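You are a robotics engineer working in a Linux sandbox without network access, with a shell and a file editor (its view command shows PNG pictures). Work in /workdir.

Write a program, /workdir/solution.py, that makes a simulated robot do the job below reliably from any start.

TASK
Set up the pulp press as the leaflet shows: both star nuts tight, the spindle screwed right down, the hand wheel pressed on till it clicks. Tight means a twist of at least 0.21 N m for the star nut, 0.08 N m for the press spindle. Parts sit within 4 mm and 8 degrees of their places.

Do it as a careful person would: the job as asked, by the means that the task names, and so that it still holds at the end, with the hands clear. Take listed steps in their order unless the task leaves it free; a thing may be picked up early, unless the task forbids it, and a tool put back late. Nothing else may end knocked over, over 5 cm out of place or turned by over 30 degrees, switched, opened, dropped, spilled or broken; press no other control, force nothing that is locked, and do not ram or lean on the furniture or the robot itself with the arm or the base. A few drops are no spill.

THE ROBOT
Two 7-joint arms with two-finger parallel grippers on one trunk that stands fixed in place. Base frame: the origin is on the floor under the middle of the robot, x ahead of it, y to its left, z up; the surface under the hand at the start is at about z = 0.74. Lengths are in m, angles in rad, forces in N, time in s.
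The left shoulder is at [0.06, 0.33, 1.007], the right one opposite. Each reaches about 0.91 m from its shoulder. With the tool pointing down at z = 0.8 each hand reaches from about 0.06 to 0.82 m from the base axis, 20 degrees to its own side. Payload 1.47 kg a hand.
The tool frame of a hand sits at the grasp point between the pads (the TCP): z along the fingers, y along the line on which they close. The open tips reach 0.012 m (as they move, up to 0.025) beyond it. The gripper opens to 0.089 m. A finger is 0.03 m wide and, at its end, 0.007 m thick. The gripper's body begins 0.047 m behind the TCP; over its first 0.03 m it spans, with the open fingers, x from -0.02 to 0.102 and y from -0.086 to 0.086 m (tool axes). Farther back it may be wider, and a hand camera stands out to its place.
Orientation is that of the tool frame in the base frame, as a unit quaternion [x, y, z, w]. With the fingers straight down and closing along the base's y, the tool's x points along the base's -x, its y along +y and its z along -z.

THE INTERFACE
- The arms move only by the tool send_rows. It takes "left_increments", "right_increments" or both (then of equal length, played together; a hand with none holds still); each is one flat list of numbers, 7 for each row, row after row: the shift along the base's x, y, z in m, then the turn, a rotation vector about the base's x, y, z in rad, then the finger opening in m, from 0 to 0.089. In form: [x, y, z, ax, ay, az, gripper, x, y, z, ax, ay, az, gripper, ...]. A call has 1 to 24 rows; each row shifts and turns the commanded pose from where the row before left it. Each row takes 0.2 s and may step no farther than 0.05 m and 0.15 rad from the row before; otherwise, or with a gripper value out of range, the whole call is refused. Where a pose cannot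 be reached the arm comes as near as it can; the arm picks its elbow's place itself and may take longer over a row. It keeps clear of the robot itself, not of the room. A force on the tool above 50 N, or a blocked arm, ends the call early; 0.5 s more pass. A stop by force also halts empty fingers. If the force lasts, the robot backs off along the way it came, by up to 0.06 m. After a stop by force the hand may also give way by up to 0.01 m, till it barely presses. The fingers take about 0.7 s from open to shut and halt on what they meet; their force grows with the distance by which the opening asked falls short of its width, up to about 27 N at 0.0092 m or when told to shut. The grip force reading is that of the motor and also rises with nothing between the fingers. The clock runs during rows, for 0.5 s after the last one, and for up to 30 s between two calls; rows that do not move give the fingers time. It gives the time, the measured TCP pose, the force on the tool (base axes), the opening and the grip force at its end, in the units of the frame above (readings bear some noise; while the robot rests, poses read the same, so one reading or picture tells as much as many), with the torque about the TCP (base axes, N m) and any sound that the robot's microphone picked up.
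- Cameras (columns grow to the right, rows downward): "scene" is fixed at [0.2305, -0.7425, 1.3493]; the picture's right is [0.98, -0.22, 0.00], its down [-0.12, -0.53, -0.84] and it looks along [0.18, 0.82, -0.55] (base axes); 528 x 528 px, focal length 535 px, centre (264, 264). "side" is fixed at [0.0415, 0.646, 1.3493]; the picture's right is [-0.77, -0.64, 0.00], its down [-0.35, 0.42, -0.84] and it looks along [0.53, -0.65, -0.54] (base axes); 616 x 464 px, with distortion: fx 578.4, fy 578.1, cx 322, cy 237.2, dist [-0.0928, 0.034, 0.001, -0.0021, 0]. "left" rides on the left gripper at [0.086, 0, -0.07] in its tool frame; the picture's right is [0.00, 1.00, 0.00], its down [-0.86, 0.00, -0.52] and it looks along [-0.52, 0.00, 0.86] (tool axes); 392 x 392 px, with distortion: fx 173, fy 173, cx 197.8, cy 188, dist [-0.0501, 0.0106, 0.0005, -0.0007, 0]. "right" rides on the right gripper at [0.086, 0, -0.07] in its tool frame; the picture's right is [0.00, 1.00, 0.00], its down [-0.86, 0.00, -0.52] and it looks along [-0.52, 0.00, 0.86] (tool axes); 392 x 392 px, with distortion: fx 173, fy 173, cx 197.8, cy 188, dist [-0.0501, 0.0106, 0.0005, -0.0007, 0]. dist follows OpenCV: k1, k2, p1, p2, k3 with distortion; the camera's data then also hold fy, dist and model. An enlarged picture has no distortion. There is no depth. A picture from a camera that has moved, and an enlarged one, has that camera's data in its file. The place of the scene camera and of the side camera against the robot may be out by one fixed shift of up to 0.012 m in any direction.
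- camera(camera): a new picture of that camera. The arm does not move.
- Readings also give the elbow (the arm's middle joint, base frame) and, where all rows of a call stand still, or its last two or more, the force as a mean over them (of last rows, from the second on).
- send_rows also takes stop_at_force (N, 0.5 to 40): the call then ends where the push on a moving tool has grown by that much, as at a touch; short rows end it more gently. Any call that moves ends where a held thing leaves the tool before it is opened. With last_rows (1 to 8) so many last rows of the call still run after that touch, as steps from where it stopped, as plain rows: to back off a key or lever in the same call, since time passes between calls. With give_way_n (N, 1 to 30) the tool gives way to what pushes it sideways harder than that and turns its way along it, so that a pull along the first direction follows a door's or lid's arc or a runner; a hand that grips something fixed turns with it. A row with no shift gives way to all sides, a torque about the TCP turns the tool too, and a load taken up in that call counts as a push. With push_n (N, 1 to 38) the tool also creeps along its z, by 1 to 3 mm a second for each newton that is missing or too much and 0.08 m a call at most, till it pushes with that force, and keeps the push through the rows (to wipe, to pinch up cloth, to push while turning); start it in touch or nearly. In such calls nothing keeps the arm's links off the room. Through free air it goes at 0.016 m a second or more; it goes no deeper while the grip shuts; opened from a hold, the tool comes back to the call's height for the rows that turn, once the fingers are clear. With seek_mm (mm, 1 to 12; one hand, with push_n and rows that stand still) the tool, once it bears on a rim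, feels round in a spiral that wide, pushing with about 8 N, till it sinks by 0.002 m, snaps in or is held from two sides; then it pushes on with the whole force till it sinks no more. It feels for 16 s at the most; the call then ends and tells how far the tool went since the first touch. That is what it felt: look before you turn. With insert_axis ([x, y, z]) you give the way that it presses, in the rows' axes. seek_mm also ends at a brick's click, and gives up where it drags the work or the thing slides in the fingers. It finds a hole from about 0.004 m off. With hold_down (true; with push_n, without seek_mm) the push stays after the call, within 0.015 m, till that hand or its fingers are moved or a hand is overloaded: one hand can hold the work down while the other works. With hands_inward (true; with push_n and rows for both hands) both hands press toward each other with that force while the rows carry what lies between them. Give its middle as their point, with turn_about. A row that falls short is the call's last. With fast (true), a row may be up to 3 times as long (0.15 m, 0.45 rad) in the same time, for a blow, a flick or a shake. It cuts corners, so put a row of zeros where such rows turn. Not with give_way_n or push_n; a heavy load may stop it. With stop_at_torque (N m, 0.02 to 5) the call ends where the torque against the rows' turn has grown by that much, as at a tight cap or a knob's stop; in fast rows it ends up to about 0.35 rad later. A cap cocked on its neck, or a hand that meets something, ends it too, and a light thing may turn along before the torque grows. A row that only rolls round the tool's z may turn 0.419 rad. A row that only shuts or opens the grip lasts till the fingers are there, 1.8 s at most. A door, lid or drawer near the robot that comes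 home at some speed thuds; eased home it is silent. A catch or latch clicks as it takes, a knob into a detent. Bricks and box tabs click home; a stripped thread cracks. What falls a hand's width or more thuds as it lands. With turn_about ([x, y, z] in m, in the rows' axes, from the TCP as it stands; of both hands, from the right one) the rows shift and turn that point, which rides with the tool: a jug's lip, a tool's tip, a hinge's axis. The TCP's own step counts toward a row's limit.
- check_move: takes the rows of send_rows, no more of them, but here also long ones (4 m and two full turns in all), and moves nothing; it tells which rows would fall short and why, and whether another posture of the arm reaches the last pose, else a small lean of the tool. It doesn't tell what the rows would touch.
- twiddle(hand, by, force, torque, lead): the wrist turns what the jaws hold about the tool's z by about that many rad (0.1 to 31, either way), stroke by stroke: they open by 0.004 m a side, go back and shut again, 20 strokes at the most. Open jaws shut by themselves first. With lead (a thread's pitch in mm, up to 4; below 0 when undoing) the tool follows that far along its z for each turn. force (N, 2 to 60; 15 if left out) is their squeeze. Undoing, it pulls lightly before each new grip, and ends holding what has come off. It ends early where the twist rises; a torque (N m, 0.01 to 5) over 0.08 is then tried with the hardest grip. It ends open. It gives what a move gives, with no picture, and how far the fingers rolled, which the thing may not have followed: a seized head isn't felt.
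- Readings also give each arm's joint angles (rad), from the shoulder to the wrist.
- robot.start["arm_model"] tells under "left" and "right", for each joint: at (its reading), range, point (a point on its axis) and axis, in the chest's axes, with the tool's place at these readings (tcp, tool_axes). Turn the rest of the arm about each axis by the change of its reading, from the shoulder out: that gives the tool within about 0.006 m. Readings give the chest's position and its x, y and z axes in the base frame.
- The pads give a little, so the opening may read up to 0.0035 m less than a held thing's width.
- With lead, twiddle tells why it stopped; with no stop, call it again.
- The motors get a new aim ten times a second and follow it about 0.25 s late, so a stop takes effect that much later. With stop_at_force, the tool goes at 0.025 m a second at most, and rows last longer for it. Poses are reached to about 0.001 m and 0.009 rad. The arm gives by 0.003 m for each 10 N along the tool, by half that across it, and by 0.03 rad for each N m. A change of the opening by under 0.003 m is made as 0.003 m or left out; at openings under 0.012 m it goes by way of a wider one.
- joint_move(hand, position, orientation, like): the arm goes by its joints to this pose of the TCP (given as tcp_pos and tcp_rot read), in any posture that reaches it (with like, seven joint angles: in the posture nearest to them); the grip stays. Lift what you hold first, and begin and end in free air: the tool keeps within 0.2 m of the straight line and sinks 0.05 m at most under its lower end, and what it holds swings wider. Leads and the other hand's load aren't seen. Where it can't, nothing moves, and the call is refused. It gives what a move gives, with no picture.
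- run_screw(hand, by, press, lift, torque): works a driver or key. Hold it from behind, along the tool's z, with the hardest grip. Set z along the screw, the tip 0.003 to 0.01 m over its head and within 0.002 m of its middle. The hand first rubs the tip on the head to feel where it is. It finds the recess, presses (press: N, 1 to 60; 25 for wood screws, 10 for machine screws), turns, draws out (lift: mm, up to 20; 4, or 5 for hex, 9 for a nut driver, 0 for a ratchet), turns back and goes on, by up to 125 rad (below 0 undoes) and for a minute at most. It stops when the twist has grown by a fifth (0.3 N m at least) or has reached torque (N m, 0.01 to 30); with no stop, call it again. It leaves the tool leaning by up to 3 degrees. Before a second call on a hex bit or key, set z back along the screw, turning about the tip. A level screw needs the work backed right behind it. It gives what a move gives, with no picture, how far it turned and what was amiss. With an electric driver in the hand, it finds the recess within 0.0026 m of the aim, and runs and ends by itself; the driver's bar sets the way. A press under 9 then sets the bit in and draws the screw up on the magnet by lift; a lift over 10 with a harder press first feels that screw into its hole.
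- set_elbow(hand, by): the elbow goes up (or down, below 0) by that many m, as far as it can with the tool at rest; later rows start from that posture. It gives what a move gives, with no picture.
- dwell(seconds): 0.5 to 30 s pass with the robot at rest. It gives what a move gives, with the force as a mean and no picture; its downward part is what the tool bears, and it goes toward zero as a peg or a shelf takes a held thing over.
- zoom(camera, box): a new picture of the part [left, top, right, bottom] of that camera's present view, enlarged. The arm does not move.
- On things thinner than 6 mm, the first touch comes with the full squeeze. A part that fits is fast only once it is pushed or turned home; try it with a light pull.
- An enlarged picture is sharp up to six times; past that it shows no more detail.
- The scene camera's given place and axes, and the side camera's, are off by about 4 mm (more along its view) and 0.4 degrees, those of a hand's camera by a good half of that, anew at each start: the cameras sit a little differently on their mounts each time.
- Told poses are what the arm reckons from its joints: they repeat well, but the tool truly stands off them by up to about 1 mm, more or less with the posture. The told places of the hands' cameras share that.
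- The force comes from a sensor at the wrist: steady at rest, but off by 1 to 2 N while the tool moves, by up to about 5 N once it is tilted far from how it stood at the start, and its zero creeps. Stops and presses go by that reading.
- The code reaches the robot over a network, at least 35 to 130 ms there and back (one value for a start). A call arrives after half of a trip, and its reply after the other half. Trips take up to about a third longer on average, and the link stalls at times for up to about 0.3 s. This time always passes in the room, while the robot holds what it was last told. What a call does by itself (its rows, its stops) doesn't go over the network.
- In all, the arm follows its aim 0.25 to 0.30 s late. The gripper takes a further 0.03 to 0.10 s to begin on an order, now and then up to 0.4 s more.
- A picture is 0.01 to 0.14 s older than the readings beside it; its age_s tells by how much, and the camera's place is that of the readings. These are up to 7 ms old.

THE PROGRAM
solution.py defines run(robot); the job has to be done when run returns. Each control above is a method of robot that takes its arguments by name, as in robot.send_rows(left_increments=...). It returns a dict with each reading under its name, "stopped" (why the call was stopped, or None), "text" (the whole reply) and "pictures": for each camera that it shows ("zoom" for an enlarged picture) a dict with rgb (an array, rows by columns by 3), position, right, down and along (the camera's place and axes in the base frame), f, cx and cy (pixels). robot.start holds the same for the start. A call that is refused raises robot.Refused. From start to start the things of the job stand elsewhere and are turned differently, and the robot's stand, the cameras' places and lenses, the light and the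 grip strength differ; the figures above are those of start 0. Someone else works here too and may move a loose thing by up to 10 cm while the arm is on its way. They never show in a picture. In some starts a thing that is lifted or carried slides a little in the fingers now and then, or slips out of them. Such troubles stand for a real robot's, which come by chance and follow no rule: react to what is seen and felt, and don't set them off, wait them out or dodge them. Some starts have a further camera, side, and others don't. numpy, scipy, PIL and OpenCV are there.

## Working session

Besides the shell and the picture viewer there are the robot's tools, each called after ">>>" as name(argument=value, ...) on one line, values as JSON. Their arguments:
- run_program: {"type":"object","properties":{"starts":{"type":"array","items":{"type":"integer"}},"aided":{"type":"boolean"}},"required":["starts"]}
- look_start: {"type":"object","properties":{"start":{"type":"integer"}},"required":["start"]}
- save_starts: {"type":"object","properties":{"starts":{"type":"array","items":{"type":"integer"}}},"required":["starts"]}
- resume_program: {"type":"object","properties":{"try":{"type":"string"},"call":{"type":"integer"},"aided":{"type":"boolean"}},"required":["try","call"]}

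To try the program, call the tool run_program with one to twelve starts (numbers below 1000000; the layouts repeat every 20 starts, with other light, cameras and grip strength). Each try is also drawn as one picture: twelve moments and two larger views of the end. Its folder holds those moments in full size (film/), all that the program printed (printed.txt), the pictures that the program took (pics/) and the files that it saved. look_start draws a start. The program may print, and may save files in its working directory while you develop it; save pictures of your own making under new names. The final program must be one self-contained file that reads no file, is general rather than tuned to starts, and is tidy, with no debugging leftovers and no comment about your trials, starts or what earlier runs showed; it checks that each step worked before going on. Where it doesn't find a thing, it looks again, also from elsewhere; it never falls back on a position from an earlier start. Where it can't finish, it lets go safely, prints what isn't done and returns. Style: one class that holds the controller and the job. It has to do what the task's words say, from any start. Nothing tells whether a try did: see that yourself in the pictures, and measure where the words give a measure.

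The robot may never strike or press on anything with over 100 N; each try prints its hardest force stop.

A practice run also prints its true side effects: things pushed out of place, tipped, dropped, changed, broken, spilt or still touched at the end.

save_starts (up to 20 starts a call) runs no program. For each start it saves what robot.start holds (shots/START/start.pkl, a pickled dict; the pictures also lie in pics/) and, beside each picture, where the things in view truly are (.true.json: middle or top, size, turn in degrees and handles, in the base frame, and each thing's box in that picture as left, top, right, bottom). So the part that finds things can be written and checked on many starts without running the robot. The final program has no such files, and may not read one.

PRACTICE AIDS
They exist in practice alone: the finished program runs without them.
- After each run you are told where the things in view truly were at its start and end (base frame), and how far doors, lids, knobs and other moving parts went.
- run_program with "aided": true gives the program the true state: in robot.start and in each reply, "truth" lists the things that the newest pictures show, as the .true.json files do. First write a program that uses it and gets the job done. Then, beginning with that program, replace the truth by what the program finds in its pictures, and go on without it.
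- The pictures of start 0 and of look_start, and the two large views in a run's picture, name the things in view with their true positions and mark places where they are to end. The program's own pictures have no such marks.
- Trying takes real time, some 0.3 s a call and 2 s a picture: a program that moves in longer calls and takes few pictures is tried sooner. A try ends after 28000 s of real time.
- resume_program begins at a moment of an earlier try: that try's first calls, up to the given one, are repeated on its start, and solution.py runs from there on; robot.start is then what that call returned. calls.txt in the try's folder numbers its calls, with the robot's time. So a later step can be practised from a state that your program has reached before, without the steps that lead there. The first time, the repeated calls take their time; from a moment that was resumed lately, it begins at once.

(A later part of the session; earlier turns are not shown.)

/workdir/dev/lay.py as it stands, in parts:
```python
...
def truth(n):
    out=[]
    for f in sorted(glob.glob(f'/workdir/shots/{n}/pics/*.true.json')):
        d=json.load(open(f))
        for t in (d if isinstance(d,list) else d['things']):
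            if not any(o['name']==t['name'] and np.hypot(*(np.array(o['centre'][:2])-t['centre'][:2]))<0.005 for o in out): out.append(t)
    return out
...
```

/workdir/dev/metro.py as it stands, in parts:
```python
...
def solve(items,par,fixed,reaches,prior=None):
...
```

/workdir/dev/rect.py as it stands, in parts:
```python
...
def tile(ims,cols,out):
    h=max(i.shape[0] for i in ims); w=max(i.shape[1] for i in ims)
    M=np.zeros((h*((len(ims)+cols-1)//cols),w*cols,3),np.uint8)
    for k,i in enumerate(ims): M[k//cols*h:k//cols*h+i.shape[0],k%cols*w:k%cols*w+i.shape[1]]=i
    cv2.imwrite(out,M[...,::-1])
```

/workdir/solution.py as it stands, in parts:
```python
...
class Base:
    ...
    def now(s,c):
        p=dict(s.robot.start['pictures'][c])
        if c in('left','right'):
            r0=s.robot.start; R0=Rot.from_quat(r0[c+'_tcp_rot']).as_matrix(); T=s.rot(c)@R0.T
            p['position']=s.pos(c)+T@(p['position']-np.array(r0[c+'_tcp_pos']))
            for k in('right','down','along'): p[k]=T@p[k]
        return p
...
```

View /workdir/dev/a.png

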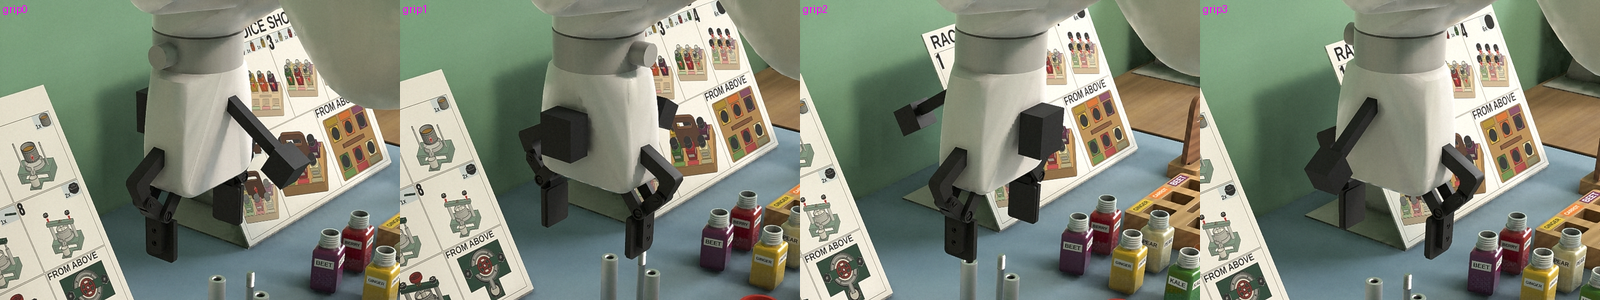

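```bash
cd /workdir; df -h . | tail -1; mkdir -p src; cat > dev/collect.py <<'E'
import pickle
import cv2
import numpy as np
from scipy.spatial.transform import Rotation
TABLE=0.74; HANDS=('left','right'); SIDE={'left':1,'right':-1}
def pose(xyz=(0,0,0),turn=(0,0,0)):
    T=np.eye(4); T[:3,:3]=Rotation.from_rotvec(turn).as_matrix(); T[:3,3]=xyz; return T
def upright(xyz,yaw=0.0): return pose(xyz,(0,0,yaw))
DOWN=pose(turn=(0,np.pi,0))
def apply(T,p): return np.asarray(p)@T[:3,:3].T+T[:3,3]
inv=np.linalg.inv
class Job:
    def __init__(self,robot):
        self.robot=robot; self.now=s=robot.start
        self.opening={h:0.089 for h in HANDS}; self.arm={}; self.lens={}
        chest=pose(s['chest position']); chest[:3,:3]=np.array(s['chest axes']).T
        for h in HANDS:
            m=s['arm_model'][h]; tool=pose(m['tcp']); tool[:3,:3]=np.array(m['tool_axes']).T
            ax=np.array(m['axis'])@chest[:3,:3].T
            self.arm[h]=dict(at=np.array(m['at']),range=np.array(m['range']),axis=ax/np.linalg.norm(ax,axis=1,keepdims=True),point=apply(chest,m['point']),tool=chest@tool)
            p=s['pictures'][h]; self.lens[h]=(inv(self.tool(h))@self.camera_pose(p),p['f'],np.array([p['cx'],p['cy']]),p['rgb'].shape[0])
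    @staticmethod
    def camera_pose(p):
        T=pose(p['position']); T[:3,:3]=np.column_stack([p['right'],p['down'],p['along']]); return T
    def call(self,name,**a):
        r=getattr(self.robot,name)(**a)
        if 'left_tcp_pos' in r: self.now=r
        return r
    def tool(self,h): return pose(self.now[h+'_tcp_pos'],Rotation.from_quat(self.now[h+'_tcp_rot']).as_rotvec())
    def forward(self,h,q):
        a=self.arm[h]; T=np.tile(np.eye(4),(len(q),1,1)); axes=[];pts=[]
        for i in range(7):
            axes.append(T[:,:3,:3]@a['axis'][i]); pts.append(T[:,:3,:3]@a['point'][i]+T[:,:3,3])
            S=np.tile(np.eye(4),(len(q),1,1)); S[:,:3,:3]=Rotation.from_rotvec(np.outer(q[:,i]-a['at'][i],a['axis'][i])).as_matrix(); S[:,:3,3]=a['point'][i]-S[:,:3,:3]@a['point'][i]; T=T@S
        T=T@a['tool']; axes=np.stack(axes,1); lever=T[:,None,:3,3]-np.stack(pts,1)
        return T,np.concatenate([np.cross(axes,lever),axes],2).transpose(0,2,1)
    def joints(self,h,goals):
        goals=np.reshape(goals,(-1,4,4)); a=self.arm[h]; sg=a['axis'][0,2]
        d=goals[:,:3,3]-0.25*goals[:,:3,2]-a['point'][0]; az=np.arctan2(d[:,1],d[:,0]); yaw=np.arctan2(-goals[:,0,1],goals[:,1,1])
        q=np.tile([0,0.1,0,1.9,0,1.2,0],(len(goals),1)); q[:,0]=sg*az; q[:,6]=sg*(az-yaw)-np.pi
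        for _ in range(30):
            T,J=self.forward(h,q); J[:,:,2]=0
            e=np.hstack([goals[:,:3,3]-T[:,:3,3],Rotation.from_matrix(goals[:,:3,:3]@T[:,:3,:3].transpose(0,2,1)).as_rotvec()])
            if np.abs(e).max()<1e-4: break
            Jt=J.transpose(0,2,1); st=(Jt@np.linalg.solve(J@Jt+1e-4*np.eye(6),e[...,None]))[...,0]
            q+=st*np.minimum(1,0.4/(np.abs(st).max(1,keepdims=True)+1e-9))
        q[:,4::2]=(q[:,4::2]+np.pi)%(2*np.pi)-np.pi
        return q,(np.abs(e).max(1)<1e-3)&(np.abs(q[:,6])<2.8)&(q[:,3]>0.65)
    def rows(self,h,rows,**k):
        for i in range(0,len(rows),24):
            r=self.call('send_rows',**{h+'_increments':np.ravel(rows[i:i+24]).tolist()},**k)
            if r['stopped']: print('STOP',r['stopped']); return False
        return True
    def move(self,h,T,step=0.04,**k):
        A=self.tool(h); d=T[:3,3]-A[:3,3]; w=Rotation.from_matrix(T[:3,:3]@A[:3,:3].T).as_rotvec()
        n=int(max(np.linalg.norm(d)/step,np.linalg.norm(w)/0.14))+1
        return self.rows(h,[[*d/n,*w/n,self.opening[h]]]*n,**k)
    def jump(self,h,T):
        q,ok=self.joints(h,T)
        if not ok[0]: print('no ik',T[:3,3]); return False
        self.call('joint_move',hand=h,position=T[:3,3].tolist(),orientation=Rotation.from_matrix(T[:3,:3]).as_quat().tolist(),like=q[0].tolist()); return True
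    def snap(self,h,box,name):
        r=self.call('zoom',camera=h,box=[float(v) for v in box]); p=r['pictures']['zoom']
        self.views.append(dict(name=name,hand=h,rgb=p['rgb'],cam=self.camera_pose(p),f=p['f'],c=np.array([p['cx'],p['cy']]),tool=self.tool(h),width=self.now[h+'_gripper_width'],truth=r.get('truth'),t=self.now['time_s']))
    def frame(self,h,pts,name):
        mount,f,c,size=self.lens[h]; x=apply(inv(self.tool(h)@mount),pts); uv=c+f*x[:,:2]/x[:,2:]
        half=np.clip(np.ptp(uv,axis=0).max()/2+4,33,size/2); mid=np.clip((uv.min(0)+uv.max(0))/2,half,size-half)
        self.snap(h,[*mid-half,*mid+half],name)
def run(robot):
    import sys,time; sys.path.insert(0,'/workdir/dev')
    j=Job(robot); j.views=[]; t0=time.time()
    T=[]
    def merge(tr):
        for t in tr or []:
            if not any(o['name']==t['name'] and np.hypot(*(np.array(o['centre'][:2])-t['centre'][:2]))<0.005 for o in T):
                if t['name'] not in('star nut','press column'):
                    for o in T:
                        if o['name']==t['name']: print('MOVED',o['name'],o['centre'],t['centre'],'t',j.now['time_s'],j.now['left_tcp_pos'],j.now['right_tcp_pos']); T.remove(o); break
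                T.append(t)
    merge(robot.start['truth'])
    cube=np.array([[i,k,l] for i in(-1,1) for k in(-1,1) for l in(-1,1)])
    park=lambda h: upright((0.25,0.46*SIDE[h],1.05),np.pi)@DOWN
    for h in HANDS:
        A=j.tool(h)
        if A[2,3]<1.02: A[2,3]=1.03; j.move(h,A)
    j.jump('left',park('left'))
    for h in('right','left'):
        s=SIDE[h]
        for x in(0.36,0.58):
            j.jump(h,upright((x,0.215*s-0.025,1.04),-s*np.pi/2)@DOWN)
            for box in([0,0,220,220],[172,0,392,220]): j.snap(h,box,'survey'); merge(j.views[-1]['truth'])
        st=[t for t in T if t['name']=='press stand'][0]; a=np.radians(st['yaw']); S=upright([*st['centre'][:2],TABLE],a)@pose((0,0.029,0))
        sh=j.arm[h]['point'][0]; d=S[:2,3]-sh[:2]; az=np.arctan2(d[1],d[0]); c=sh[:2]+d*min(1,0.63/np.linalg.norm(d))
        pts=apply(S,np.vstack([cube*[.09,.087,.025]+[0,-.029,.025],[[.073,0,.168],[-.073,0,.168]]]))
        for k,(b,z) in enumerate(((-2.4,1.0),(-0.8,0.97),(0.8,1.0),(2.4,0.97))):
            G=upright((*c,z),az+np.pi+b)@DOWN
            if k==0: j.jump(h,G)
            else: j.move(h,G)
            j.move(h,G); j.frame(h,pts,'orbit'); merge(j.views[-1]['truth'])
        names=('catch cup','spouted pan','pulp basket','pressing plate') if h=='left' else('press column','press beam','star nut','press spindle','hand wheel')
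        for n in names:
            for t in[t for t in T if t['name']==n][:1]:
                c=np.array(t['centre']); d=c[:2]-sh[:2]; az=np.arctan2(d[1],d[0]); top=t['foot_top_z'][1]
                for b in((1.6,-1.0) if n=='press spindle' else(np.random.choice([-1,1])*np.random.uniform(1.2,2.6),)):
                    G=upright((*c[:2],1.0),az+np.pi+b)@DOWN
                    G[:2,3]=sh[:2]+d*min(1,0.66/np.linalg.norm(d))
                    if not j.jump(h,G): continue
                    near=np.linalg.norm(c[:2]-S[:2,3])<0.2 or c[0]>0.62
                    G[2,3]=max(top+0.1,0.905 if near else 0)
                    j.move(h,G); j.move(h,G)
                    r=max(t['size'][:2])/2+0.015 if n!='press spindle' else 0.05
                    j.frame(h,cube*[r,r,(top-TABLE)/2]+[*c[:2],(top+TABLE)/2],n); merge(j.views[-1]['truth'])
                    G[2,3]=1.0; j.move(h,G)
        if h=='right': j.jump(h,park(h))
    print('real',time.time()-t0,time.strftime('%X'))
    pickle.dump(dict(views=j.views,truth=T,start=robot.start['truth']),open('views.pkl','wb'))
E
python3 - <<'E'
import sys,pickle,time; sys.path.insert(0,'/workdir/dev')
from collect import *
np.set_printoptions(precision=2,suppress=True,linewidth=170)
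class R: start=pickle.load(open('/workdir/shots/0/start.pkl','rb'))
j=Job(R)
t=time.time()
G=[upright((0.06+r,-.33,z),np.pi)@DOWN for z in(.77,.92,1.02) for r in(.15,.2,.3,.6,.66,.68,.70,.72)]
q,ok=j.joints('right',np.array(G)); print(time.time()-t)
for g,a,b in zip(G,q,ok): print(g[:3,3],a,b)
E
cp dev/collect.py solution.py
```

```text
/dev/vda        252G  1.7G   80G   2% /
0.014444351196289062
[ 0.21 -0.33  0.77] [-0.   -1.03  0.    3.38 -0.    0.79 -0.  ] True
[ 0.26 -0.33  0.77] [-0.   -0.52  0.    3.19 -0.    0.47 -0.  ] True
[ 0.36 -0.33  0.77] [-0.   -0.1   0.    2.86  0.    0.39 -0.  ] True
[ 0.66 -0.33  0.77] [-0.    0.68  0.    1.67  0.    0.79 -0.  ] True
[ 0.72 -0.33  0.77] [-0.    0.88  0.    1.31  0.    0.95 -0.  ] True
[ 0.74 -0.33  0.77] [-0.    0.97  0.    1.15  0.    1.02 -0.  ] True
[ 0.76 -0.33  0.77] [-0.    1.07  0.    0.96  0.    1.11 -0.  ] True
[ 0.78 -0.33  0.77] [-0.    1.24  0.    0.65  0.    1.25 -0.  ] True
[ 0.21 -0.33  0.92] [-0.   -1.35  0.    3.02 -0.    1.48 -0.  ] True
[ 0.26 -0.33  0.92] [-0.   -1.04  0.    2.93  0.    1.25 -0.  ] True
[ 0.36 -0.33  0.92] [-0.   -0.55  0.    2.68  0.    1.01 -0.  ] True
[ 0.66 -0.33  0.92] [-0.    0.48  0.    1.54  0.    1.13 -0.  ] True
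[ 0.72 -0.33  0.92] [-0.    0.72  0.    1.14  0.    1.28 -0.  ] True
[ 0.74 -0.33  0.92] [-0.    0.84  0.    0.95  0.    1.35 -0.  ] True
[ 0.76 -0.33  0.92] [-0.    1.01  0.    0.65  0.    1.48 -0.  ] True
[ 0.78 -0.33  0.92] [-0.    1.2   0.    0.3   0.    1.64 -0.  ] False
[ 0.21 -0.33  1.02] [-0.   -1.23  0.    2.7   0.    1.68 -0.  ] True
[ 0.26 -0.33  1.02] [-0.   -1.02  0.    2.64  0.    1.52 -0.  ] True
[ 0.36 -0.33  1.02] [-0.   -0.62  0.    2.44  0.    1.32 -0.  ] True
[ 0.66 -0.33  1.02] [-0.    0.44  0.    1.3   0.    1.4  -0.  ] True
[ 0.72 -0.33  1.02] [-0.    0.78  0.    0.75  0.    1.61 -0.  ] True
[ 0.74 -0.33  1.02] [-0.    1.04  0.    0.31  0.    1.8  -0.  ] False
[ 0.76 -0.33  1.02] [-0.    1.05  0.    0.3   0.    1.79 -0.  ] False
[ 0.78 -0.33  1.02] [-0.    1.06  0.    0.3   0.    1.78 -0.  ] False
```

>>> run_program(starts=[1,6], aided=true)

```text
start 1: the program ran to its end; ended at 113 s after 88 calls; force stops 0; side effects: none; picture: runs/012_start1/film.png
truly, at the start (base frame, m): press stand middle [0.436, 0.072, 0.824], turned -90.0 degrees; catch cup middle [0.259, 0.294, 0.76], turned -167.0 degrees; spouted pan middle [0.525, 0.266, 0.752], turned 33.0 degrees; pulp basket middle [0.357, 0.276, 0.77], turned -82.0 degrees; pressing plate middle [0.249, 0.204, 0.755], turned -72.0 degrees; press column middle [0.554, -0.07, 0.793], turned -72.0 degrees; press column middle [0.497, -0.088, 0.793], turned -72.0 degrees; press beam middle [0.261, 0.028, 0.749], turned -100.0 degrees; star nut middle [0.342, -0.117, 0.749], turned 87.0 degrees; star nut middle [0.263, -0.103, 0.749], turned 96.0 degrees; press spindle middle [0.424, -0.034, 0.752], turned 75.0 degrees; hand wheel middle [0.452, -0.217, 0.748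], turned -29.0 degrees; peg board middle [0.497, -0.088, 0.76], turned -72.0 degrees; ginger shot bottle middle [0.41, -0.295, 0.78], turned -85.0 degrees; kale shot bottle middle [0.33, -0.295, 0.78], turned -95.0 degrees; beet shot bottle middle [0.49, -0.295, 0.78], turned -75.0 degrees
truly, at the end (base frame, m): press stand middle [0.436, 0.072, 0.824], turned -90.0 degrees; catch cup middle [0.259, 0.294, 0.76], turned -167.0 degrees; spouted pan middle [0.525, 0.266, 0.752], turned 33.0 degrees; pulp basket middle [0.357, 0.276, 0.77], turned -82.0 degrees; pressing plate middle [0.249, 0.204, 0.755], turned -72.0 degrees; press column middle [0.554, -0.07, 0.793], turned -72.0 degrees; press column middle [0.497, -0.088, 0.793], turned -72.0 degrees; press beam middle [0.261, 0.028, 0.749], turned -100.0 degrees; star nut middle [0.342, -0.117, 0.749], turned 87.0 degrees; star nut middle [0.263, -0.103, 0.749], turned 96.0 degrees; press spindle middle [0.424, -0.034, 0.752], turned 75.0 degrees; hand wheel middle [0.452, -0.217, 0.748], turned -29.0 degrees; carrot shot bottle middle [0.33, -0.37, 0.78], turned -100.0 degrees; kale shot bottle middle [0.33, -0.295, 0.78], turned -95.0 degrees; pear shot bottle middle [0.41, -0.37, 0.78], turned -90.0 degrees; shot rack middle [0.42, -0.53, 0.757], turned -90.0 degrees
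real 93.91731643676758 01:15:32

start 6: the program ran to its end; ended at 127 s after 89 calls; force stops 0; side effects: none; picture: runs/012_start6/film.png
truly, at the start (base frame, m): press stand middle [0.686, 0.025, 0.824], turned -160.0 degrees; catch cup middle [0.465, 0.265, 0.76], turned -98.0 degrees; spouted pan middle [0.744, 0.235, 0.752], turned 61.0 degrees; pulp basket middle [0.574, 0.25, 0.77], turned -106.0 degrees; pressing plate middle [0.507, 0.082, 0.755], turned -88.0 degrees; press column middle [0.742, -0.164, 0.793], turned -76.0 degrees; press column middle [0.684, -0.178, 0.793], turned -76.0 degrees; press beam middle [0.422, -0.023, 0.749], turned -97.0 degrees; star nut middle [0.532, -0.145, 0.749], turned 112.0 degrees; star nut middle [0.471, -0.203, 0.749], turned 156.0 degrees; press spindle middle [0.61, -0.212, 0.762], turned 64.0 degrees; hand wheel middle [0.55, -0.225, 0.748], turned 90.0 degrees; kale shot bottle middle [0.53, -0.345, 0.78], turned -95.0 degrees; ginger shot bottle middle [0.61, -0.345, 0.78], turned -85.0 degrees; carrot shot bottle middle [0.53, -0.42, 0.78], turned -100.0 degrees; peg board middle [0.684, -0.178, 0.76], turned -76.0 degrees
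truly, at the end (base frame, m): press stand middle [0.686, 0.025, 0.824], turned -160.0 degrees; catch cup middle [0.465, 0.265, 0.76], turned -98.0 degrees; spouted pan middle [0.744, 0.235, 0.752], turned 61.0 degrees; pulp basket middle [0.574, 0.25, 0.77], turned -106.0 degrees; pressing plate middle [0.507, 0.082, 0.755], turned -88.0 degrees; press column middle [0.742, -0.164, 0.793], turned -76.0 degrees; press column middle [0.684, -0.178, 0.793], turned -76.0 degrees; press beam middle [0.422, -0.023, 0.749], turned -97.0 degrees; star nut middle [0.532, -0.145, 0.749], turned 112.0 degrees; star nut middle [0.471, -0.203, 0.749], turned 156.0 degrees; press spindle middle [0.61, -0.212, 0.762], turned 64.0 degrees; hand wheel middle [0.55, -0.225, 0.748], turned 90.0 degrees; carrot shot bottle middle [0.53, -0.42, 0.78], turned -100.0 degrees; peg board middle [0.684, -0.178, 0.76], turned -76.0 degrees; kale shot bottle middle [0.53, -0.345, 0.78], turned -95.0 degrees
real 104.62680244445801 01:15:43
```

```bash
cd /workdir; ls runs; cat runs/01[23]*/printed.txt | cut -c1-250
```

```text
002_start0
003_start0
004_start0
005_start0
006_start0
007_start0
008_start0
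009_start0
010_start0
011_start0
012_start1
012_start6
real 93.91731643676758 01:15:32
real 104.62680244445801 01:15:43
```

>>> run_program(starts=[0,2,3,4,5,7,8,9,10,11,13,14], aided=true)

```text
start 0: the program ran to its end; ended at 132 s after 89 calls; force stops 0; side effects: none; picture: runs/013_start0/film.png
truly, at the start (base frame, m): press stand middle [0.484, 0.02, 0.824], turned -90.0 degrees; catch cup middle [0.387, 0.249, 0.76], turned -96.0 degrees; spouted pan middle [0.645, 0.209, 0.752], turned -96.0 degrees; pulp basket middle [0.501, 0.242, 0.77], turned -85.0 degrees; pressing plate middle [0.361, 0.164, 0.755], turned -86.0 degrees; press column middle [0.61, -0.128, 0.793], turned -90.0 degrees; press column middle [0.55, -0.128, 0.793], turned -90.0 degrees; press beam middle [0.347, -0.065, 0.749], turned 92.0 degrees; star nut middle [0.425, -0.11, 0.749], turned 92.0 degrees; star nut middle [0.353, -0.228, 0.749], turned -113.0 degrees; press spindle middle [0.486, -0.166, 0.755], turned -119.0 degrees; hand wheel middle [0.475, -0.265, 0.748], turned 28.0 degrees; kale shot bottle middle [0.43, -0.345, 0.78], turned -95.0 degrees; peg board middle [0.55, -0.128, 0.76], turned -90.0 degrees; ginger shot bottle middle [0.51, -0.345, 0.78], turned -85.0 degrees; beet shot bottle middle [0.59, -0.345, 0.78], turned -75.0 degrees
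truly, at the end (base frame, m): press stand middle [0.484, 0.02, 0.824], turned -90.0 degrees; catch cup middle [0.387, 0.249, 0.76], turned -96.0 degrees; spouted pan middle [0.645, 0.209, 0.752], turned -96.0 degrees; pulp basket middle [0.501, 0.242, 0.77], turned -85.0 degrees; pressing plate middle [0.361, 0.164, 0.755], turned -86.0 degrees; press column middle [0.61, -0.128, 0.793], turned -90.0 degrees; press column middle [0.55, -0.128, 0.793], turned -90.0 degrees; press beam middle [0.347, -0.065, 0.749], turned 92.0 degrees; star nut middle [0.425, -0.11, 0.749], turned 92.0 degrees; star nut middle [0.353, -0.228, 0.749], turned -113.0 degrees; press spindle middle [0.486, -0.166, 0.755], turned -119.0 degrees; hand wheel middle [0.475, -0.265, 0.748], turned 28.0 degrees; carrot shot bottle middle [0.43, -0.42, 0.78], turned -100.0 degrees; kale shot bottle middle [0.43, -0.345, 0.78], turned -95.0 degrees; pear shot bottle middle [0.51, -0.42, 0.78], turned -90.0 degrees; ginger shot bottle middle [0.51, -0.345, 0.78], turned -85.0 degrees
real 112.43297791481018 01:18:13

start 2: the program ran to its end; ended at 127 s after 88 calls; force stops 0; side effects: none; picture: runs/013_start2/film.png
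truly, at the start (base frame, m): press stand middle [0.438, 0.065, 0.824], turned -84.0 degrees; catch cup middle [0.24, 0.311, 0.76], turned -101.0 degrees; spouted pan middle [0.604, 0.292, 0.752], turned 101.0 degrees; pulp basket middle [0.381, 0.275, 0.77], turned -99.0 degrees; pressing plate middle [0.246, 0.194, 0.755], turned -96.0 degrees; press column middle [0.55, -0.112, 0.793], turned -102.0 degrees; press column middle [0.492, -0.099, 0.793], turned -102.0 degrees; press beam middle [0.267, 0.05, 0.749], turned -65.0 degrees; star nut middle [0.316, -0.115, 0.749], turned -161.0 degrees; star nut middle [0.262, -0.103, 0.749], turned 83.0 degrees; press spindle middle [0.433, -0.087, 0.783], turned 78.0 degrees; hand wheel middle [0.348, -0.219, 0.748], turned 6.0 degrees; peg board middle [0.492, -0.099, 0.76], turned -102.0 degrees; ginger shot bottle middle [0.41, -0.295, 0.78], turned -85.0 degrees; kale shot bottle middle [0.33, -0.295, 0.78], turned -95.0 degrees; beet shot bottle middle [0.49, -0.295, 0.78], turned -75.0 degrees
truly, at the end (base frame, m): press stand middle [0.438, 0.065, 0.824], turned -84.0 degrees; catch cup middle [0.24, 0.311, 0.76], turned -101.0 degrees; spouted pan middle [0.604, 0.292, 0.752], turned 101.0 degrees; pulp basket middle [0.381, 0.275, 0.77], turned -99.0 degrees; pressing plate middle [0.246, 0.194, 0.755], turned -96.0 degrees; press column middle [0.55, -0.112, 0.793], turned -102.0 degrees; press column middle [0.492, -0.099, 0.793], turned -102.0 degrees; press beam middle [0.267, 0.05, 0.749], turned -65.0 degrees; star nut middle [0.316, -0.115, 0.749], turned -161.0 degrees; star nut middle [0.262, -0.103, 0.749], turned 83.0 degrees; press spindle middle [0.433, -0.087, 0.783], turned 78.0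 degrees; hand wheel middle [0.348, -0.219, 0.748], turned 6.0 degrees; carrot shot bottle middle [0.33, -0.37, 0.78], turned -100.0 degrees; kale shot bottle middle [0.33, -0.295, 0.78], turned -95.0 degrees; pear shot bottle middle [0.41, -0.37, 0.78], turned -90.0 degrees; shot rack middle [0.42, -0.53, 0.757], turned -90.0 degrees
real 108.82690834999084 01:18:10

start 3: the program ran to its end; ended at 122 s after 88 calls; force stops 0; side effects: none; picture: runs/013_start3/film.png
truly, at the start (base frame, m): press stand middle [0.534, 0.04, 0.824], turned 21.0 degrees; catch cup middle [0.313, 0.241, 0.76], turned -88.0 degrees; spouted pan middle [0.589, 0.258, 0.752], turned 117.0 degrees; pulp basket middle [0.42, 0.252, 0.77], turned -128.0 degrees; pressing plate middle [0.302, 0.154, 0.755], turned -86.0 degrees; press column middle [0.542, -0.119, 0.793], turned -78.0 degrees; press column middle [0.484, -0.131, 0.793], turned -78.0 degrees; press beam middle [0.285, -0.001, 0.749], turned -97.0 degrees; star nut middle [0.349, 0.079, 0.749], turned -56.0 degrees; star nut middle [0.354, -0.104, 0.749], turned 113.0 degrees; press spindle middle [0.425, -0.144, 0.783], turned 102.0 degrees; hand wheel middle [0.432, -0.242, 0.748], turned 62.0 degrees; peg board middle [0.484, -0.131, 0.76], turned -78.0 degrees; ginger shot bottle middle [0.46, -0.345, 0.78], turned -85.0 degrees; kale shot bottle middle [0.38, -0.345, 0.78], turned -95.0 degrees; beet shot bottle middle [0.54, -0.345, 0.78], turned -75.0 degrees
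truly, at the end (base frame, m): press stand middle [0.534, 0.04, 0.824], turned 21.0 degrees; catch cup middle [0.313, 0.241, 0.76], turned -88.0 degrees; spouted pan middle [0.589, 0.258, 0.752], turned 117.0 degrees; pulp basket middle [0.42, 0.252, 0.77], turned -128.0 degrees; pressing plate middle [0.302, 0.154, 0.755], turned -86.0 degrees; press column middle [0.542, -0.119, 0.793], turned -78.0 degrees; press column middle [0.484, -0.131, 0.793], turned -78.0 degrees; press beam middle [0.285, -0.001, 0.749], turned -97.0 degrees; star nut middle [0.349, 0.079, 0.749], turned -56.0 degrees; star nut middle [0.354, -0.104, 0.749], turned 113.0 degrees; press spindle middle [0.425, -0.144, 0.783], turned 102.0 degrees; hand wheel middle [0.432, -0.242, 0.748], turned 62.0 degrees; carrot shot bottle middle [0.38, -0.42, 0.78], turned -100.0 degrees; kale shot bottle middle [0.38, -0.345, 0.78], turned -95.0 degrees; pear shot bottle middle [0.46, -0.42, 0.78], turned -90.0 degrees; ginger shot bottle middle [0.46, -0.345, 0.78], turned -85.0 degrees
real 105.58275008201599 01:18:06

start 4: the program ran to its end; ended at 125 s after 88 calls; force stops 0; side effects: none; picture: runs/013_start4/film.png
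truly, at the start (base frame, m): press stand middle [0.497, 0.005, 0.824], turned 178.0 degrees; catch cup middle [0.282, 0.26, 0.76], turned -84.0 degrees; spouted pan middle [0.577, 0.202, 0.752], turned 170.0 degrees; pulp basket middle [0.434, 0.187, 0.77], turned -59.0 degrees; pressing plate middle [0.319, 0.159, 0.755], turned -84.0 degrees; press column middle [0.592, -0.194, 0.793], turned -99.0 degrees; press column middle [0.532, -0.184, 0.793], turned -99.0 degrees; press beam middle [0.301, -0.035, 0.749], turned -82.0 degrees; star nut middle [0.402, -0.165, 0.749], turned -133.0 degrees; star nut middle [0.334, -0.179, 0.749], turned 67.0 degrees; press spindle middle [0.473, -0.175, 0.783], turned 81.0 degrees; hand wheel middle [0.323, -0.262, 0.748], turned 45.0 degrees; peg board middle [0.532, -0.184, 0.76], turned -99.0 degrees; ginger shot bottle middle [0.46, -0.345, 0.78], turned -85.0 degrees; kale shot bottle middle [0.38, -0.345, 0.78], turned -95.0 degrees; beet shot bottle middle [0.54, -0.345, 0.78], turned -75.0 degrees
truly, at the end (base frame, m): press stand middle [0.497, 0.005, 0.824], turned 178.0 degrees; catch cup middle [0.282, 0.26, 0.76], turned -84.0 degrees; spouted pan middle [0.577, 0.202, 0.752], turned 170.0 degrees; pulp basket middle [0.434, 0.187, 0.77], turned -59.0 degrees; pressing plate middle [0.319, 0.159, 0.755], turned -84.0 degrees; press column middle [0.592, -0.194, 0.793], turned -99.0 degrees; press column middle [0.532, -0.184, 0.793], turned -99.0 degrees; press beam middle [0.301, -0.035, 0.749], turned -82.0 degrees; star nut middle [0.402, -0.165, 0.749], turned -133.0 degrees; star nut middle [0.334, -0.179, 0.749], turned 67.0 degrees; press spindle middle [0.473, -0.175, 0.783], turned 81.0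 degrees; hand wheel middle [0.323, -0.262, 0.748], turned 45.0 degrees; carrot shot bottle middle [0.38, -0.42, 0.78], turned -100.0 degrees; kale shot bottle middle [0.38, -0.345, 0.78], turned -95.0 degrees; pear shot bottle middle [0.46, -0.42, 0.78], turned -90.0 degrees; ginger shot bottle middle [0.46, -0.345, 0.78], turned -85.0 degrees
real 107.41945099830627 01:18:34

start 5: the program ran to its end; ended at 124 s after 89 calls; force stops 0; side effects: none; picture: runs/013_start5/film.png
truly, at the start (base frame, m): press stand middle [0.432, 0.012, 0.824], turned 79.0 degrees; catch cup middle [0.307, 0.251, 0.76], turned 9.0 degrees; spouted pan middle [0.613, -0.003, 0.752], turned -174.0 degrees; pulp basket middle [0.566, 0.197, 0.77], turned -135.0 degrees; pressing plate middle [0.406, 0.196, 0.755], turned 105.0 degrees; press column middle [0.575, -0.145, 0.793], turned -90.0 degrees; press column middle [0.515, -0.145, 0.793], turned -90.0 degrees; press beam middle [0.281, -0.006, 0.749], turned -78.0 degrees; star nut middle [0.313, -0.136, 0.749], turned 104.0 degrees; star nut middle [0.392, -0.283, 0.749], turned -38.0 degrees; press spindle middle [0.403, -0.088, 0.752], turned -80.0 degrees; hand wheel middle [0.478, -0.232, 0.748], turned 18.0 degrees; kale shot bottle middle [0.38, -0.345, 0.78], turned -95.0 degrees; ginger shot bottle middle [0.46, -0.345, 0.78], turned -85.0 degrees; peg board middle [0.515, -0.145, 0.76], turned -90.0 degrees; beet shot bottle middle [0.54, -0.345, 0.78], turned -75.0 degrees
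truly, at the end (base frame, m): press stand middle [0.432, 0.012, 0.824], turned 79.0 degrees; catch cup middle [0.307, 0.251, 0.76], turned 9.0 degrees; spouted pan middle [0.613, -0.003, 0.752], turned -174.0 degrees; pulp basket middle [0.566, 0.197, 0.77], turned -135.0 degrees; pressing plate middle [0.406, 0.196, 0.755], turned 105.0 degrees; press column middle [0.575, -0.145, 0.793], turned -90.0 degrees; press column middle [0.515, -0.145, 0.793], turned -90.0 degrees; press beam middle [0.281, -0.006, 0.749], turned -78.0 degrees; star nut middle [0.313, -0.136, 0.749], turned 104.0 degrees; star nut middle [0.392, -0.283, 0.749], turned -38.0 degrees; press spindle middle [0.403, -0.088, 0.752], turned -80.0 degrees; hand wheel middle [0.478, -0.232, 0.748], turned 18.0 degrees; carrot shot bottle middle [0.38, -0.42, 0.78], turned -100.0 degrees; kale shot bottle middle [0.38, -0.345, 0.78], turned -95.0 degrees; pear shot bottle middle [0.46, -0.42, 0.78], turned -90.0 degrees; ginger shot bottle middle [0.46, -0.345, 0.78], turned -85.0 degrees
real 106.29372215270996 01:18:07

start 7: the program ran to its end; ended at 130 s after 89 calls; force stops 1, the hardest at 50 N; side effects: none; picture: runs/013_start7/film.png
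truly, at the start (base frame, m): press stand middle [0.551, 0.079, 0.824], turned -91.0 degrees; catch cup middle [0.371, 0.306, 0.76], turned -124.0 degrees; spouted pan middle [0.611, 0.279, 0.752], turned 84.0 degrees; pulp basket middle [0.474, 0.254, 0.77], turned -93.0 degrees; pressing plate middle [0.358, 0.2, 0.755], turned -88.0 degrees; press column middle [0.645, -0.14, 0.793], turned -108.0 degrees; press column middle [0.589, -0.121, 0.793], turned -108.0 degrees; press beam middle [0.346, 0.055, 0.749], turned -98.0 degrees; star nut middle [0.454, -0.1, 0.749], turned 165.0 degrees; star nut middle [0.351, -0.113, 0.749], turned 70.0 degrees; press spindle middle [0.555, -0.049, 0.752], turned 86.0 degrees; hand wheel middle [0.392, -0.208, 0.748], turned 23.0 degrees; kale shot bottle middle [0.43, -0.295, 0.78], turned -95.0 degrees; ginger shot bottle middle [0.51, -0.295, 0.78], turned -85.0 degrees; peg board middle [0.589, -0.121, 0.76], turned -108.0 degrees; beet shot bottle middle [0.59, -0.295, 0.78], turned -75.0 degrees
truly, at the end (base frame, m): press stand middle [0.551, 0.079, 0.824], turned -91.0 degrees; catch cup middle [0.371, 0.306, 0.76], turned -124.0 degrees; spouted pan middle [0.611, 0.279, 0.752], turned 84.0 degrees; pulp basket middle [0.474, 0.254, 0.77], turned -93.0 degrees; pressing plate middle [0.358, 0.2, 0.755], turned -88.0 degrees; press column middle [0.645, -0.14, 0.793], turned -108.0 degrees; press column middle [0.589, -0.121, 0.793], turned -108.0 degrees; press beam middle [0.346, 0.055, 0.749], turned -98.0 degrees; star nut middle [0.454, -0.1, 0.749], turned 165.0 degrees; star nut middle [0.351, -0.113, 0.749], turned 70.0 degrees; press spindle middle [0.555, -0.049, 0.752], turned 86.0 degrees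; hand wheel middle [0.392, -0.208, 0.748], turned 23.0 degrees; carrot shot bottle middle [0.43, -0.37, 0.78], turned -100.0 degrees; kale shot bottle middle [0.43, -0.295, 0.78], turned -95.0 degrees; pear shot bottle middle [0.51, -0.37, 0.78], turned -90.0 degrees; shot rack middle [0.52, -0.53, 0.757], turned -90.0 degrees
STOP stopped in row 3 (right hand): the force on the tool passed its limit at 50 N (the readings are from after the stop); the commanded pose is now the measured one
real 109.27674126625061 01:19:00

start 8: the program ran to its end; ended at 134 s after 88 calls; force stops 0; side effects: none; picture: runs/013_start8/film.png
truly, at the start (base frame, m): press stand middle [0.517, 0.023, 0.824], turned -101.0 degrees; catch cup middle [0.303, 0.252, 0.76], turned -141.0 degrees; spouted pan middle [0.579, 0.228, 0.752], turned 175.0 degrees; pulp basket middle [0.405, 0.237, 0.77], turned -89.0 degrees; pressing plate middle [0.285, 0.161, 0.755], turned 96.0 degrees; press column middle [0.605, -0.162, 0.793], turned -101.0 degrees; press column middle [0.546, -0.151, 0.793], turned -101.0 degrees; press beam middle [0.301, -0.032, 0.749], turned -104.0 degrees; star nut middle [0.406, -0.115, 0.749], turned 89.0 degrees; star nut middle [0.407, -0.289, 0.749], turned 101.0 degrees; press spindle middle [0.508, -0.108, 0.755], turned 67.0 degrees; hand wheel middle [0.36, -0.223, 0.748], turned -91.0 degrees; kale shot bottle middle [0.38, -0.345, 0.78], turned -95.0 degrees; ginger shot bottle middle [0.46, -0.345, 0.78], turned -85.0 degrees; beet shot bottle middle [0.54, -0.345, 0.78], turned -75.0 degrees; peg board middle [0.546, -0.151, 0.76], turned -101.0 degrees
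truly, at the end (base frame, m): press stand middle [0.517, 0.023, 0.824], turned -101.0 degrees; catch cup middle [0.303, 0.252, 0.76], turned -141.0 degrees; spouted pan middle [0.579, 0.228, 0.752], turned 175.0 degrees; pulp basket middle [0.405, 0.237, 0.77], turned -89.0 degrees; pressing plate middle [0.285, 0.161, 0.755], turned 96.0 degrees; press column middle [0.605, -0.162, 0.793], turned -101.0 degrees; press column middle [0.546, -0.151, 0.793], turned -101.0 degrees; press beam middle [0.301, -0.032, 0.749], turned -104.0 degrees; star nut middle [0.406, -0.115, 0.749], turned 89.0 degrees; star nut middle [0.407, -0.289, 0.749], turned 101.0 degrees; press spindle middle [0.508, -0.108, 0.755], turned 67.0 degrees; hand wheel middle [0.36, -0.223, 0.748], turned -91.0 degrees; carrot shot bottle middle [0.38, -0.42, 0.78], turned -100.0 degrees; kale shot bottle middle [0.38, -0.345, 0.78], turned -95.0 degrees; pear shot bottle middle [0.46, -0.42, 0.78], turned -90.0 degrees; ginger shot bottle middle [0.46, -0.345, 0.78], turned -85.0 degrees
real 112.43838095664978 01:18:58

start 9: the program ran to its end; ended at 126 s after 88 calls; force stops 0; side effects: none; picture: runs/013_start9/film.png
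truly, at the start (base frame, m): press stand middle [0.54, 0.017, 0.824], turned -87.0 degrees; catch cup middle [0.369, 0.266, 0.76], turned 6.0 degrees; spouted pan middle [0.626, 0.211, 0.752], turned -176.0 degrees; pulp basket middle [0.453, 0.195, 0.77], turned -95.0 degrees; pressing plate middle [0.352, 0.169, 0.755], turned -97.0 degrees; press column middle [0.669, -0.196, 0.793], turned -112.0 degrees; press column middle [0.613, -0.174, 0.793], turned -112.0 degrees; press beam middle [0.33, -0.078, 0.749], turned -92.0 degrees; star nut middle [0.401, -0.04, 0.749], turned 120.0 degrees; star nut middle [0.346, -0.212, 0.749], turned -93.0 degrees; press spindle middle [0.558, -0.151, 0.783], turned 68.0 degrees; hand wheel middle [0.461, -0.221, 0.748], turned 16.0 degrees; kale shot bottle middle [0.43, -0.345, 0.78], turned -95.0 degrees; ginger shot bottle middle [0.51, -0.345, 0.78], turned -85.0 degrees; carrot shot bottle middle [0.43, -0.42, 0.78], turned -100.0 degrees; pear shot bottle middle [0.51, -0.42, 0.78], turned -90.0 degrees
truly, at the end (base frame, m): press stand middle [0.54, 0.017, 0.824], turned -87.0 degrees; catch cup middle [0.369, 0.266, 0.76], turned 6.0 degrees; spouted pan middle [0.626, 0.211, 0.752], turned -176.0 degrees; pulp basket middle [0.453, 0.195, 0.77], turned -95.0 degrees; pressing plate middle [0.352, 0.169, 0.755], turned -97.0 degrees; press column middle [0.669, -0.196, 0.793], turned -112.0 degrees; press column middle [0.613, -0.174, 0.793], turned -112.0 degrees; press beam middle [0.33, -0.078, 0.749], turned -92.0 degrees; star nut middle [0.401, -0.04, 0.749], turned 120.0 degrees; star nut middle [0.346, -0.212, 0.749], turned -93.0 degrees; press spindle middle [0.558, -0.151, 0.783], turned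 68.0 degrees; hand wheel middle [0.461, -0.221, 0.748], turned 16.0 degrees; carrot shot bottle middle [0.43, -0.42, 0.78], turned -100.0 degrees; kale shot bottle middle [0.43, -0.345, 0.78], turned -95.0 degrees; pear shot bottle middle [0.51, -0.42, 0.78], turned -90.0 degrees; ginger shot bottle middle [0.51, -0.345, 0.78], turned -85.0 degrees
real 105.3984899520874 01:18:33

start 10: the program ran to its end; ended at 120 s after 88 calls; force stops 0; side effects: none; picture: runs/013_start10/film.png
truly, at the start (base frame, m): press stand middle [0.436, 0.043, 0.824], turned 8.0 degrees; catch cup middle [0.591, 0.115, 0.76], turned 89.0 degrees; spouted pan middle [0.472, 0.235, 0.752], turned -169.0 degrees; pulp basket middle [0.355, 0.22, 0.77], turned -90.0 degrees; pressing plate middle [0.245, 0.149, 0.755], turned 176.0 degrees; press column middle [0.525, -0.145, 0.793], turned -90.0 degrees; press column middle [0.465, -0.145, 0.793], turned -90.0 degrees; press beam middle [0.238, -0.024, 0.749], turned -77.0 degrees; star nut middle [0.329, -0.112, 0.749], turned -177.0 degrees; star nut middle [0.321, -0.194, 0.749], turned 162.0 degrees; press spindle middle [0.5, -0.077, 0.752], turned 59.0 degrees; hand wheel middle [0.463, -0.259, 0.748], turned 100.0 degrees; peg board middle [0.465, -0.145, 0.76], turned -90.0 degrees; ginger shot bottle middle [0.41, -0.345, 0.78], turned -85.0 degrees; beet shot bottle middle [0.49, -0.345, 0.78], turned -75.0 degrees; kale shot bottle middle [0.33, -0.345, 0.78], turned -95.0 degrees
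truly, at the end (base frame, m): press stand middle [0.436, 0.043, 0.824], turned 8.0 degrees; catch cup middle [0.591, 0.115, 0.76], turned 89.0 degrees; spouted pan middle [0.472, 0.235, 0.752], turned -169.0 degrees; pulp basket middle [0.355, 0.22, 0.77], turned -90.0 degrees; pressing plate middle [0.245, 0.149, 0.755], turned 176.0 degrees; press column middle [0.525, -0.145, 0.793], turned -90.0 degrees; press column middle [0.465, -0.145, 0.793], turned -90.0 degrees; press beam middle [0.238, -0.024, 0.749], turned -77.0 degrees; star nut middle [0.329, -0.112, 0.749], turned -177.0 degrees; star nut middle [0.321, -0.194, 0.749], turned 162.0 degrees; press spindle middle [0.5, -0.077, 0.752], turned 59.0 degrees; hand wheel middle [0.463, -0.259, 0.748], turned 100.0 degrees; carrot shot bottle middle [0.33, -0.42, 0.78], turned -100.0 degrees; kale shot bottle middle [0.33, -0.345, 0.78], turned -95.0 degrees; pear shot bottle middle [0.41, -0.42, 0.78], turned -90.0 degrees; ginger shot bottle middle [0.41, -0.345, 0.78], turned -85.0 degrees
real 104.8139374256134 01:18:32

start 11: the program ran to its end; ended at 137 s after 88 calls; force stops 0; side effects: none; picture: runs/013_start11/film.png
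truly, at the start (base frame, m): press stand middle [0.453, -0.08, 0.824], turned -90.0 degrees; catch cup middle [0.284, 0.097, 0.76], turned -14.0 degrees; spouted pan middle [0.559, 0.115, 0.752], turned 32.0 degrees; pulp basket middle [0.411, 0.088, 0.77], turned -90.0 degrees; pressing plate middle [0.608, -0.05, 0.755], turned 114.0 degrees; press column middle [0.611, -0.246, 0.793], turned -91.0 degrees; press column middle [0.551, -0.245, 0.793], turned -91.0 degrees; press beam middle [0.304, -0.04, 0.749], turned 104.0 degrees; star nut middle [0.368, -0.231, 0.749], turned 77.0 degrees; star nut middle [0.291, -0.256, 0.749], turned -79.0 degrees; press spindle middle [0.529, -0.194, 0.752], turned 80.0 degrees; hand wheel middle [0.387, -0.318, 0.748], turned -173.0 degrees; kale shot bottle middle [0.38, -0.445, 0.78], turned -95.0 degrees; ginger shot bottle middle [0.46, -0.445, 0.78], turned -85.0 degrees; carrot shot bottle middle [0.38, -0.52, 0.78], turned -100.0 degrees; beet shot bottle middle [0.54, -0.445, 0.78], turned -75.0 degrees
truly, at the end (base frame, m): press stand middle [0.453, -0.08, 0.824], turned -90.0 degrees; catch cup middle [0.284, 0.097, 0.76], turned -14.0 degrees; spouted pan middle [0.559, 0.115, 0.752], turned 32.0 degrees; pulp basket middle [0.411, 0.088, 0.77], turned -90.0 degrees; pressing plate middle [0.608, -0.05, 0.755], turned 114.0 degrees; press column middle [0.611, -0.246, 0.793], turned -91.0 degrees; press column middle [0.551, -0.245, 0.793], turned -91.0 degrees; press beam middle [0.304, -0.04, 0.749], turned 104.0 degrees; star nut middle [0.368, -0.231, 0.749], turned 77.0 degrees; star nut middle [0.291, -0.256, 0.749], turned -79.0 degrees; press spindle middle [0.529, -0.194, 0.752], turned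 80.0 degrees; hand wheel middle [0.387, -0.318, 0.748], turned -173.0 degrees; pulp press leaflet middle [0.776, -0.184, 0.873], turned -90.0 degrees; kale shot bottle middle [0.38, -0.445, 0.78], turned -95.0 degrees; carrot shot bottle middle [0.38, -0.52, 0.78], turned -100.0 degrees; peg board middle [0.551, -0.245, 0.76], turned -91.0 degrees
real 112.9842619895935 01:19:02

start 13: the program ran to its end; ended at 123 s after 89 calls; force stops 0; side effects: none; picture: runs/013_start13/film.png
truly, at the start (base frame, m): press stand middle [0.441, -0.034, 0.824], turned -90.0 degrees; catch cup middle [0.31, 0.206, 0.76], turned -67.0 degrees; spouted pan middle [0.564, 0.168, 0.752], turned 155.0 degrees; pulp basket middle [0.632, -0.013, 0.77], turned -86.0 degrees; pressing plate middle [0.289, 0.097, 0.755], turned -89.0 degrees; press column middle [0.578, -0.206, 0.793], turned -84.0 degrees; press column middle [0.518, -0.212, 0.793], turned -84.0 degrees; press beam middle [0.287, -0.102, 0.749], turned -92.0 degrees; star nut middle [0.348, -0.18, 0.749], turned -170.0 degrees; star nut middle [0.301, -0.244, 0.749], turned -145.0 degrees; press spindle middle [0.473, -0.154, 0.752], turned 116.0 degrees; hand wheel middle [0.407, -0.31, 0.748], turned 68.0 degrees; peg board middle [0.518, -0.212, 0.76], turned -84.0 degrees; kale shot bottle middle [0.38, -0.395, 0.78], turned -95.0 degrees; ginger shot bottle middle [0.46, -0.395, 0.78], turned -85.0 degrees; pulp press leaflet middle [0.81, -0.021, 0.873], turned -91.0 degrees
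truly, at the end (base frame, m): press stand middle [0.441, -0.034, 0.824], turned -90.0 degrees; catch cup middle [0.31, 0.206, 0.76], turned -67.0 degrees; spouted pan middle [0.564, 0.168, 0.752], turned 155.0 degrees; pulp basket middle [0.632, -0.013, 0.77], turned -86.0 degrees; pressing plate middle [0.289, 0.097, 0.755], turned -89.0 degrees; press column middle [0.578, -0.206, 0.793], turned -84.0 degrees; press column middle [0.518, -0.212, 0.793], turned -84.0 degrees; press beam middle [0.287, -0.102, 0.749], turned -92.0 degrees; star nut middle [0.348, -0.18, 0.749], turned -170.0 degrees; star nut middle [0.301, -0.244, 0.749], turned -145.0 degrees; press spindle middle [0.473, -0.154, 0.752], turned 116.0 degrees; hand wheel middle [0.407, -0.31, 0.748], turned 68.0 degrees; carrot shot bottle middle [0.38, -0.47, 0.78], turned -100.0 degrees; kale shot bottle middle [0.38, -0.395, 0.78], turned -95.0 degrees; pear shot bottle middle [0.46, -0.47, 0.78], turned -90.0 degrees; ginger shot bottle middle [0.46, -0.395, 0.78], turned -85.0 degrees
real 105.20730948448181 01:18:32

start 14: the program ran to its end; ended at 123 s after 88 calls; force stops 0; side effects: none; picture: runs/013_start14/film.png
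truly, at the start (base frame, m): press stand middle [0.495, 0.104, 0.824], turned -176.0 degrees; catch cup middle [0.278, 0.353, 0.76], turned -92.0 degrees; spouted pan middle [0.574, 0.319, 0.752], turned 104.0 degrees; pulp basket middle [0.427, 0.281, 0.77], turned -111.0 degrees; pressing plate middle [0.3, 0.256, 0.755], turned -89.0 degrees; press column middle [0.616, -0.11, 0.793], turned -110.0 degrees; press column middle [0.56, -0.09, 0.793], turned -110.0 degrees; press beam middle [0.299, 0.096, 0.749], turned -98.0 degrees; star nut middle [0.378, -0.055, 0.749], turned 92.0 degrees; star nut middle [0.277, -0.115, 0.749], turned -26.0 degrees; press spindle middle [0.431, -0.121, 0.752], turned 28.0 degrees; hand wheel middle [0.402, -0.158, 0.748], turned -59.0 degrees; ginger shot bottle middle [0.46, -0.245, 0.78], turned -85.0 degrees; kale shot bottle middle [0.38, -0.245, 0.78], turned -95.0 degrees; beet shot bottle middle [0.54, -0.245, 0.78], turned -75.0 degrees; pear shot bottle middle [0.46, -0.32, 0.78], turned -90.0 degrees
truly, at the end (base frame, m): press stand middle [0.495, 0.104, 0.824], turned -176.0 degrees; catch cup middle [0.278, 0.353, 0.76], turned -92.0 degrees; spouted pan middle [0.574, 0.319, 0.752], turned 104.0 degrees; pulp basket middle [0.427, 0.281, 0.77], turned -111.0 degrees; pressing plate middle [0.3, 0.256, 0.755], turned -89.0 degrees; press column middle [0.616, -0.11, 0.793], turned -110.0 degrees; press column middle [0.56, -0.09, 0.793], turned -110.0 degrees; press beam middle [0.299, 0.096, 0.749], turned -98.0 degrees; star nut middle [0.378, -0.055, 0.749], turned 92.0 degrees; star nut middle [0.277, -0.115, 0.749], turned -26.0 degrees; press spindle middle [0.431, -0.121, 0.752], turned 28.0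 degrees; hand wheel middle [0.402, -0.158, 0.748], turned -59.0 degrees; carrot shot bottle middle [0.38, -0.32, 0.78], turned -100.0 degrees; shot rack middle [0.47, -0.48, 0.757], turned -90.0 degrees; kale shot bottle middle [0.38, -0.245, 0.78], turned -95.0 degrees; pear shot bottle middle [0.46, -0.32, 0.78], turned -90.0 degrees
real 104.81395506858826 01:18:55
```

```bash
cd /workdir; sed -i 's/0.905 if near else 0/0.935 if near else 0/' dev/collect.py; cp dev/collect.py solution.py
cat > dev/ds.py <<'E'
import glob,pickle,numpy as np,cv2
def load(n):
    f=sorted(glob.glob(f'/workdir/runs/01[234]_start{n}/views.pkl'))[-1]; return pickle.load(open(f,'rb'))
def tile(ims,cols,out='/workdir/dev/a.png',w=None):
    if w: ims=[cv2.resize(i,(w,int(i.shape[0]*w/i.shape[1])),interpolation=cv2.INTER_AREA if w<i.shape[1] else cv2.INTER_CUBIC) for i in ims]
    h=max(i.shape[0] for i in ims); w=max(i.shape[1] for i in ims)
    M=np.zeros((h*((len(ims)+cols-1)//cols),w*cols,3),np.uint8)
    for k,i in enumerate(ims): M[k//cols*h:k//cols*h+i.shape[0],k%cols*w:k%cols*w+i.shape[1]]=i
    cv2.imwrite(out,M[...,::-1])
E
cd dev; python3 -c "
from ds import *
d=load(6); print([(v['name'],round(v['f'])) for v in d['views']]); tile([v['rgb'] for v in d['views']],7,w=280)"
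```

```text
[('survey', 291), ('survey', 290), ('survey', 291), ('survey', 290), ('orbit', 465), ('orbit', 284), ('orbit', 279), ('orbit', 337), ('press column', 827), ('press beam', 215), ('star nut', 908), ('press spindle', 558), ('press spindle', 483), ('hand wheel', 573), ('survey', 291), ('survey', 290), ('survey', 291), ('survey', 290), ('orbit', 433), ('orbit', 302), ('orbit', 323), ('orbit', 435), ('catch cup', 731), ('spouted pan', 368), ('pulp basket', 464), ('pressing plate', 531)]
```

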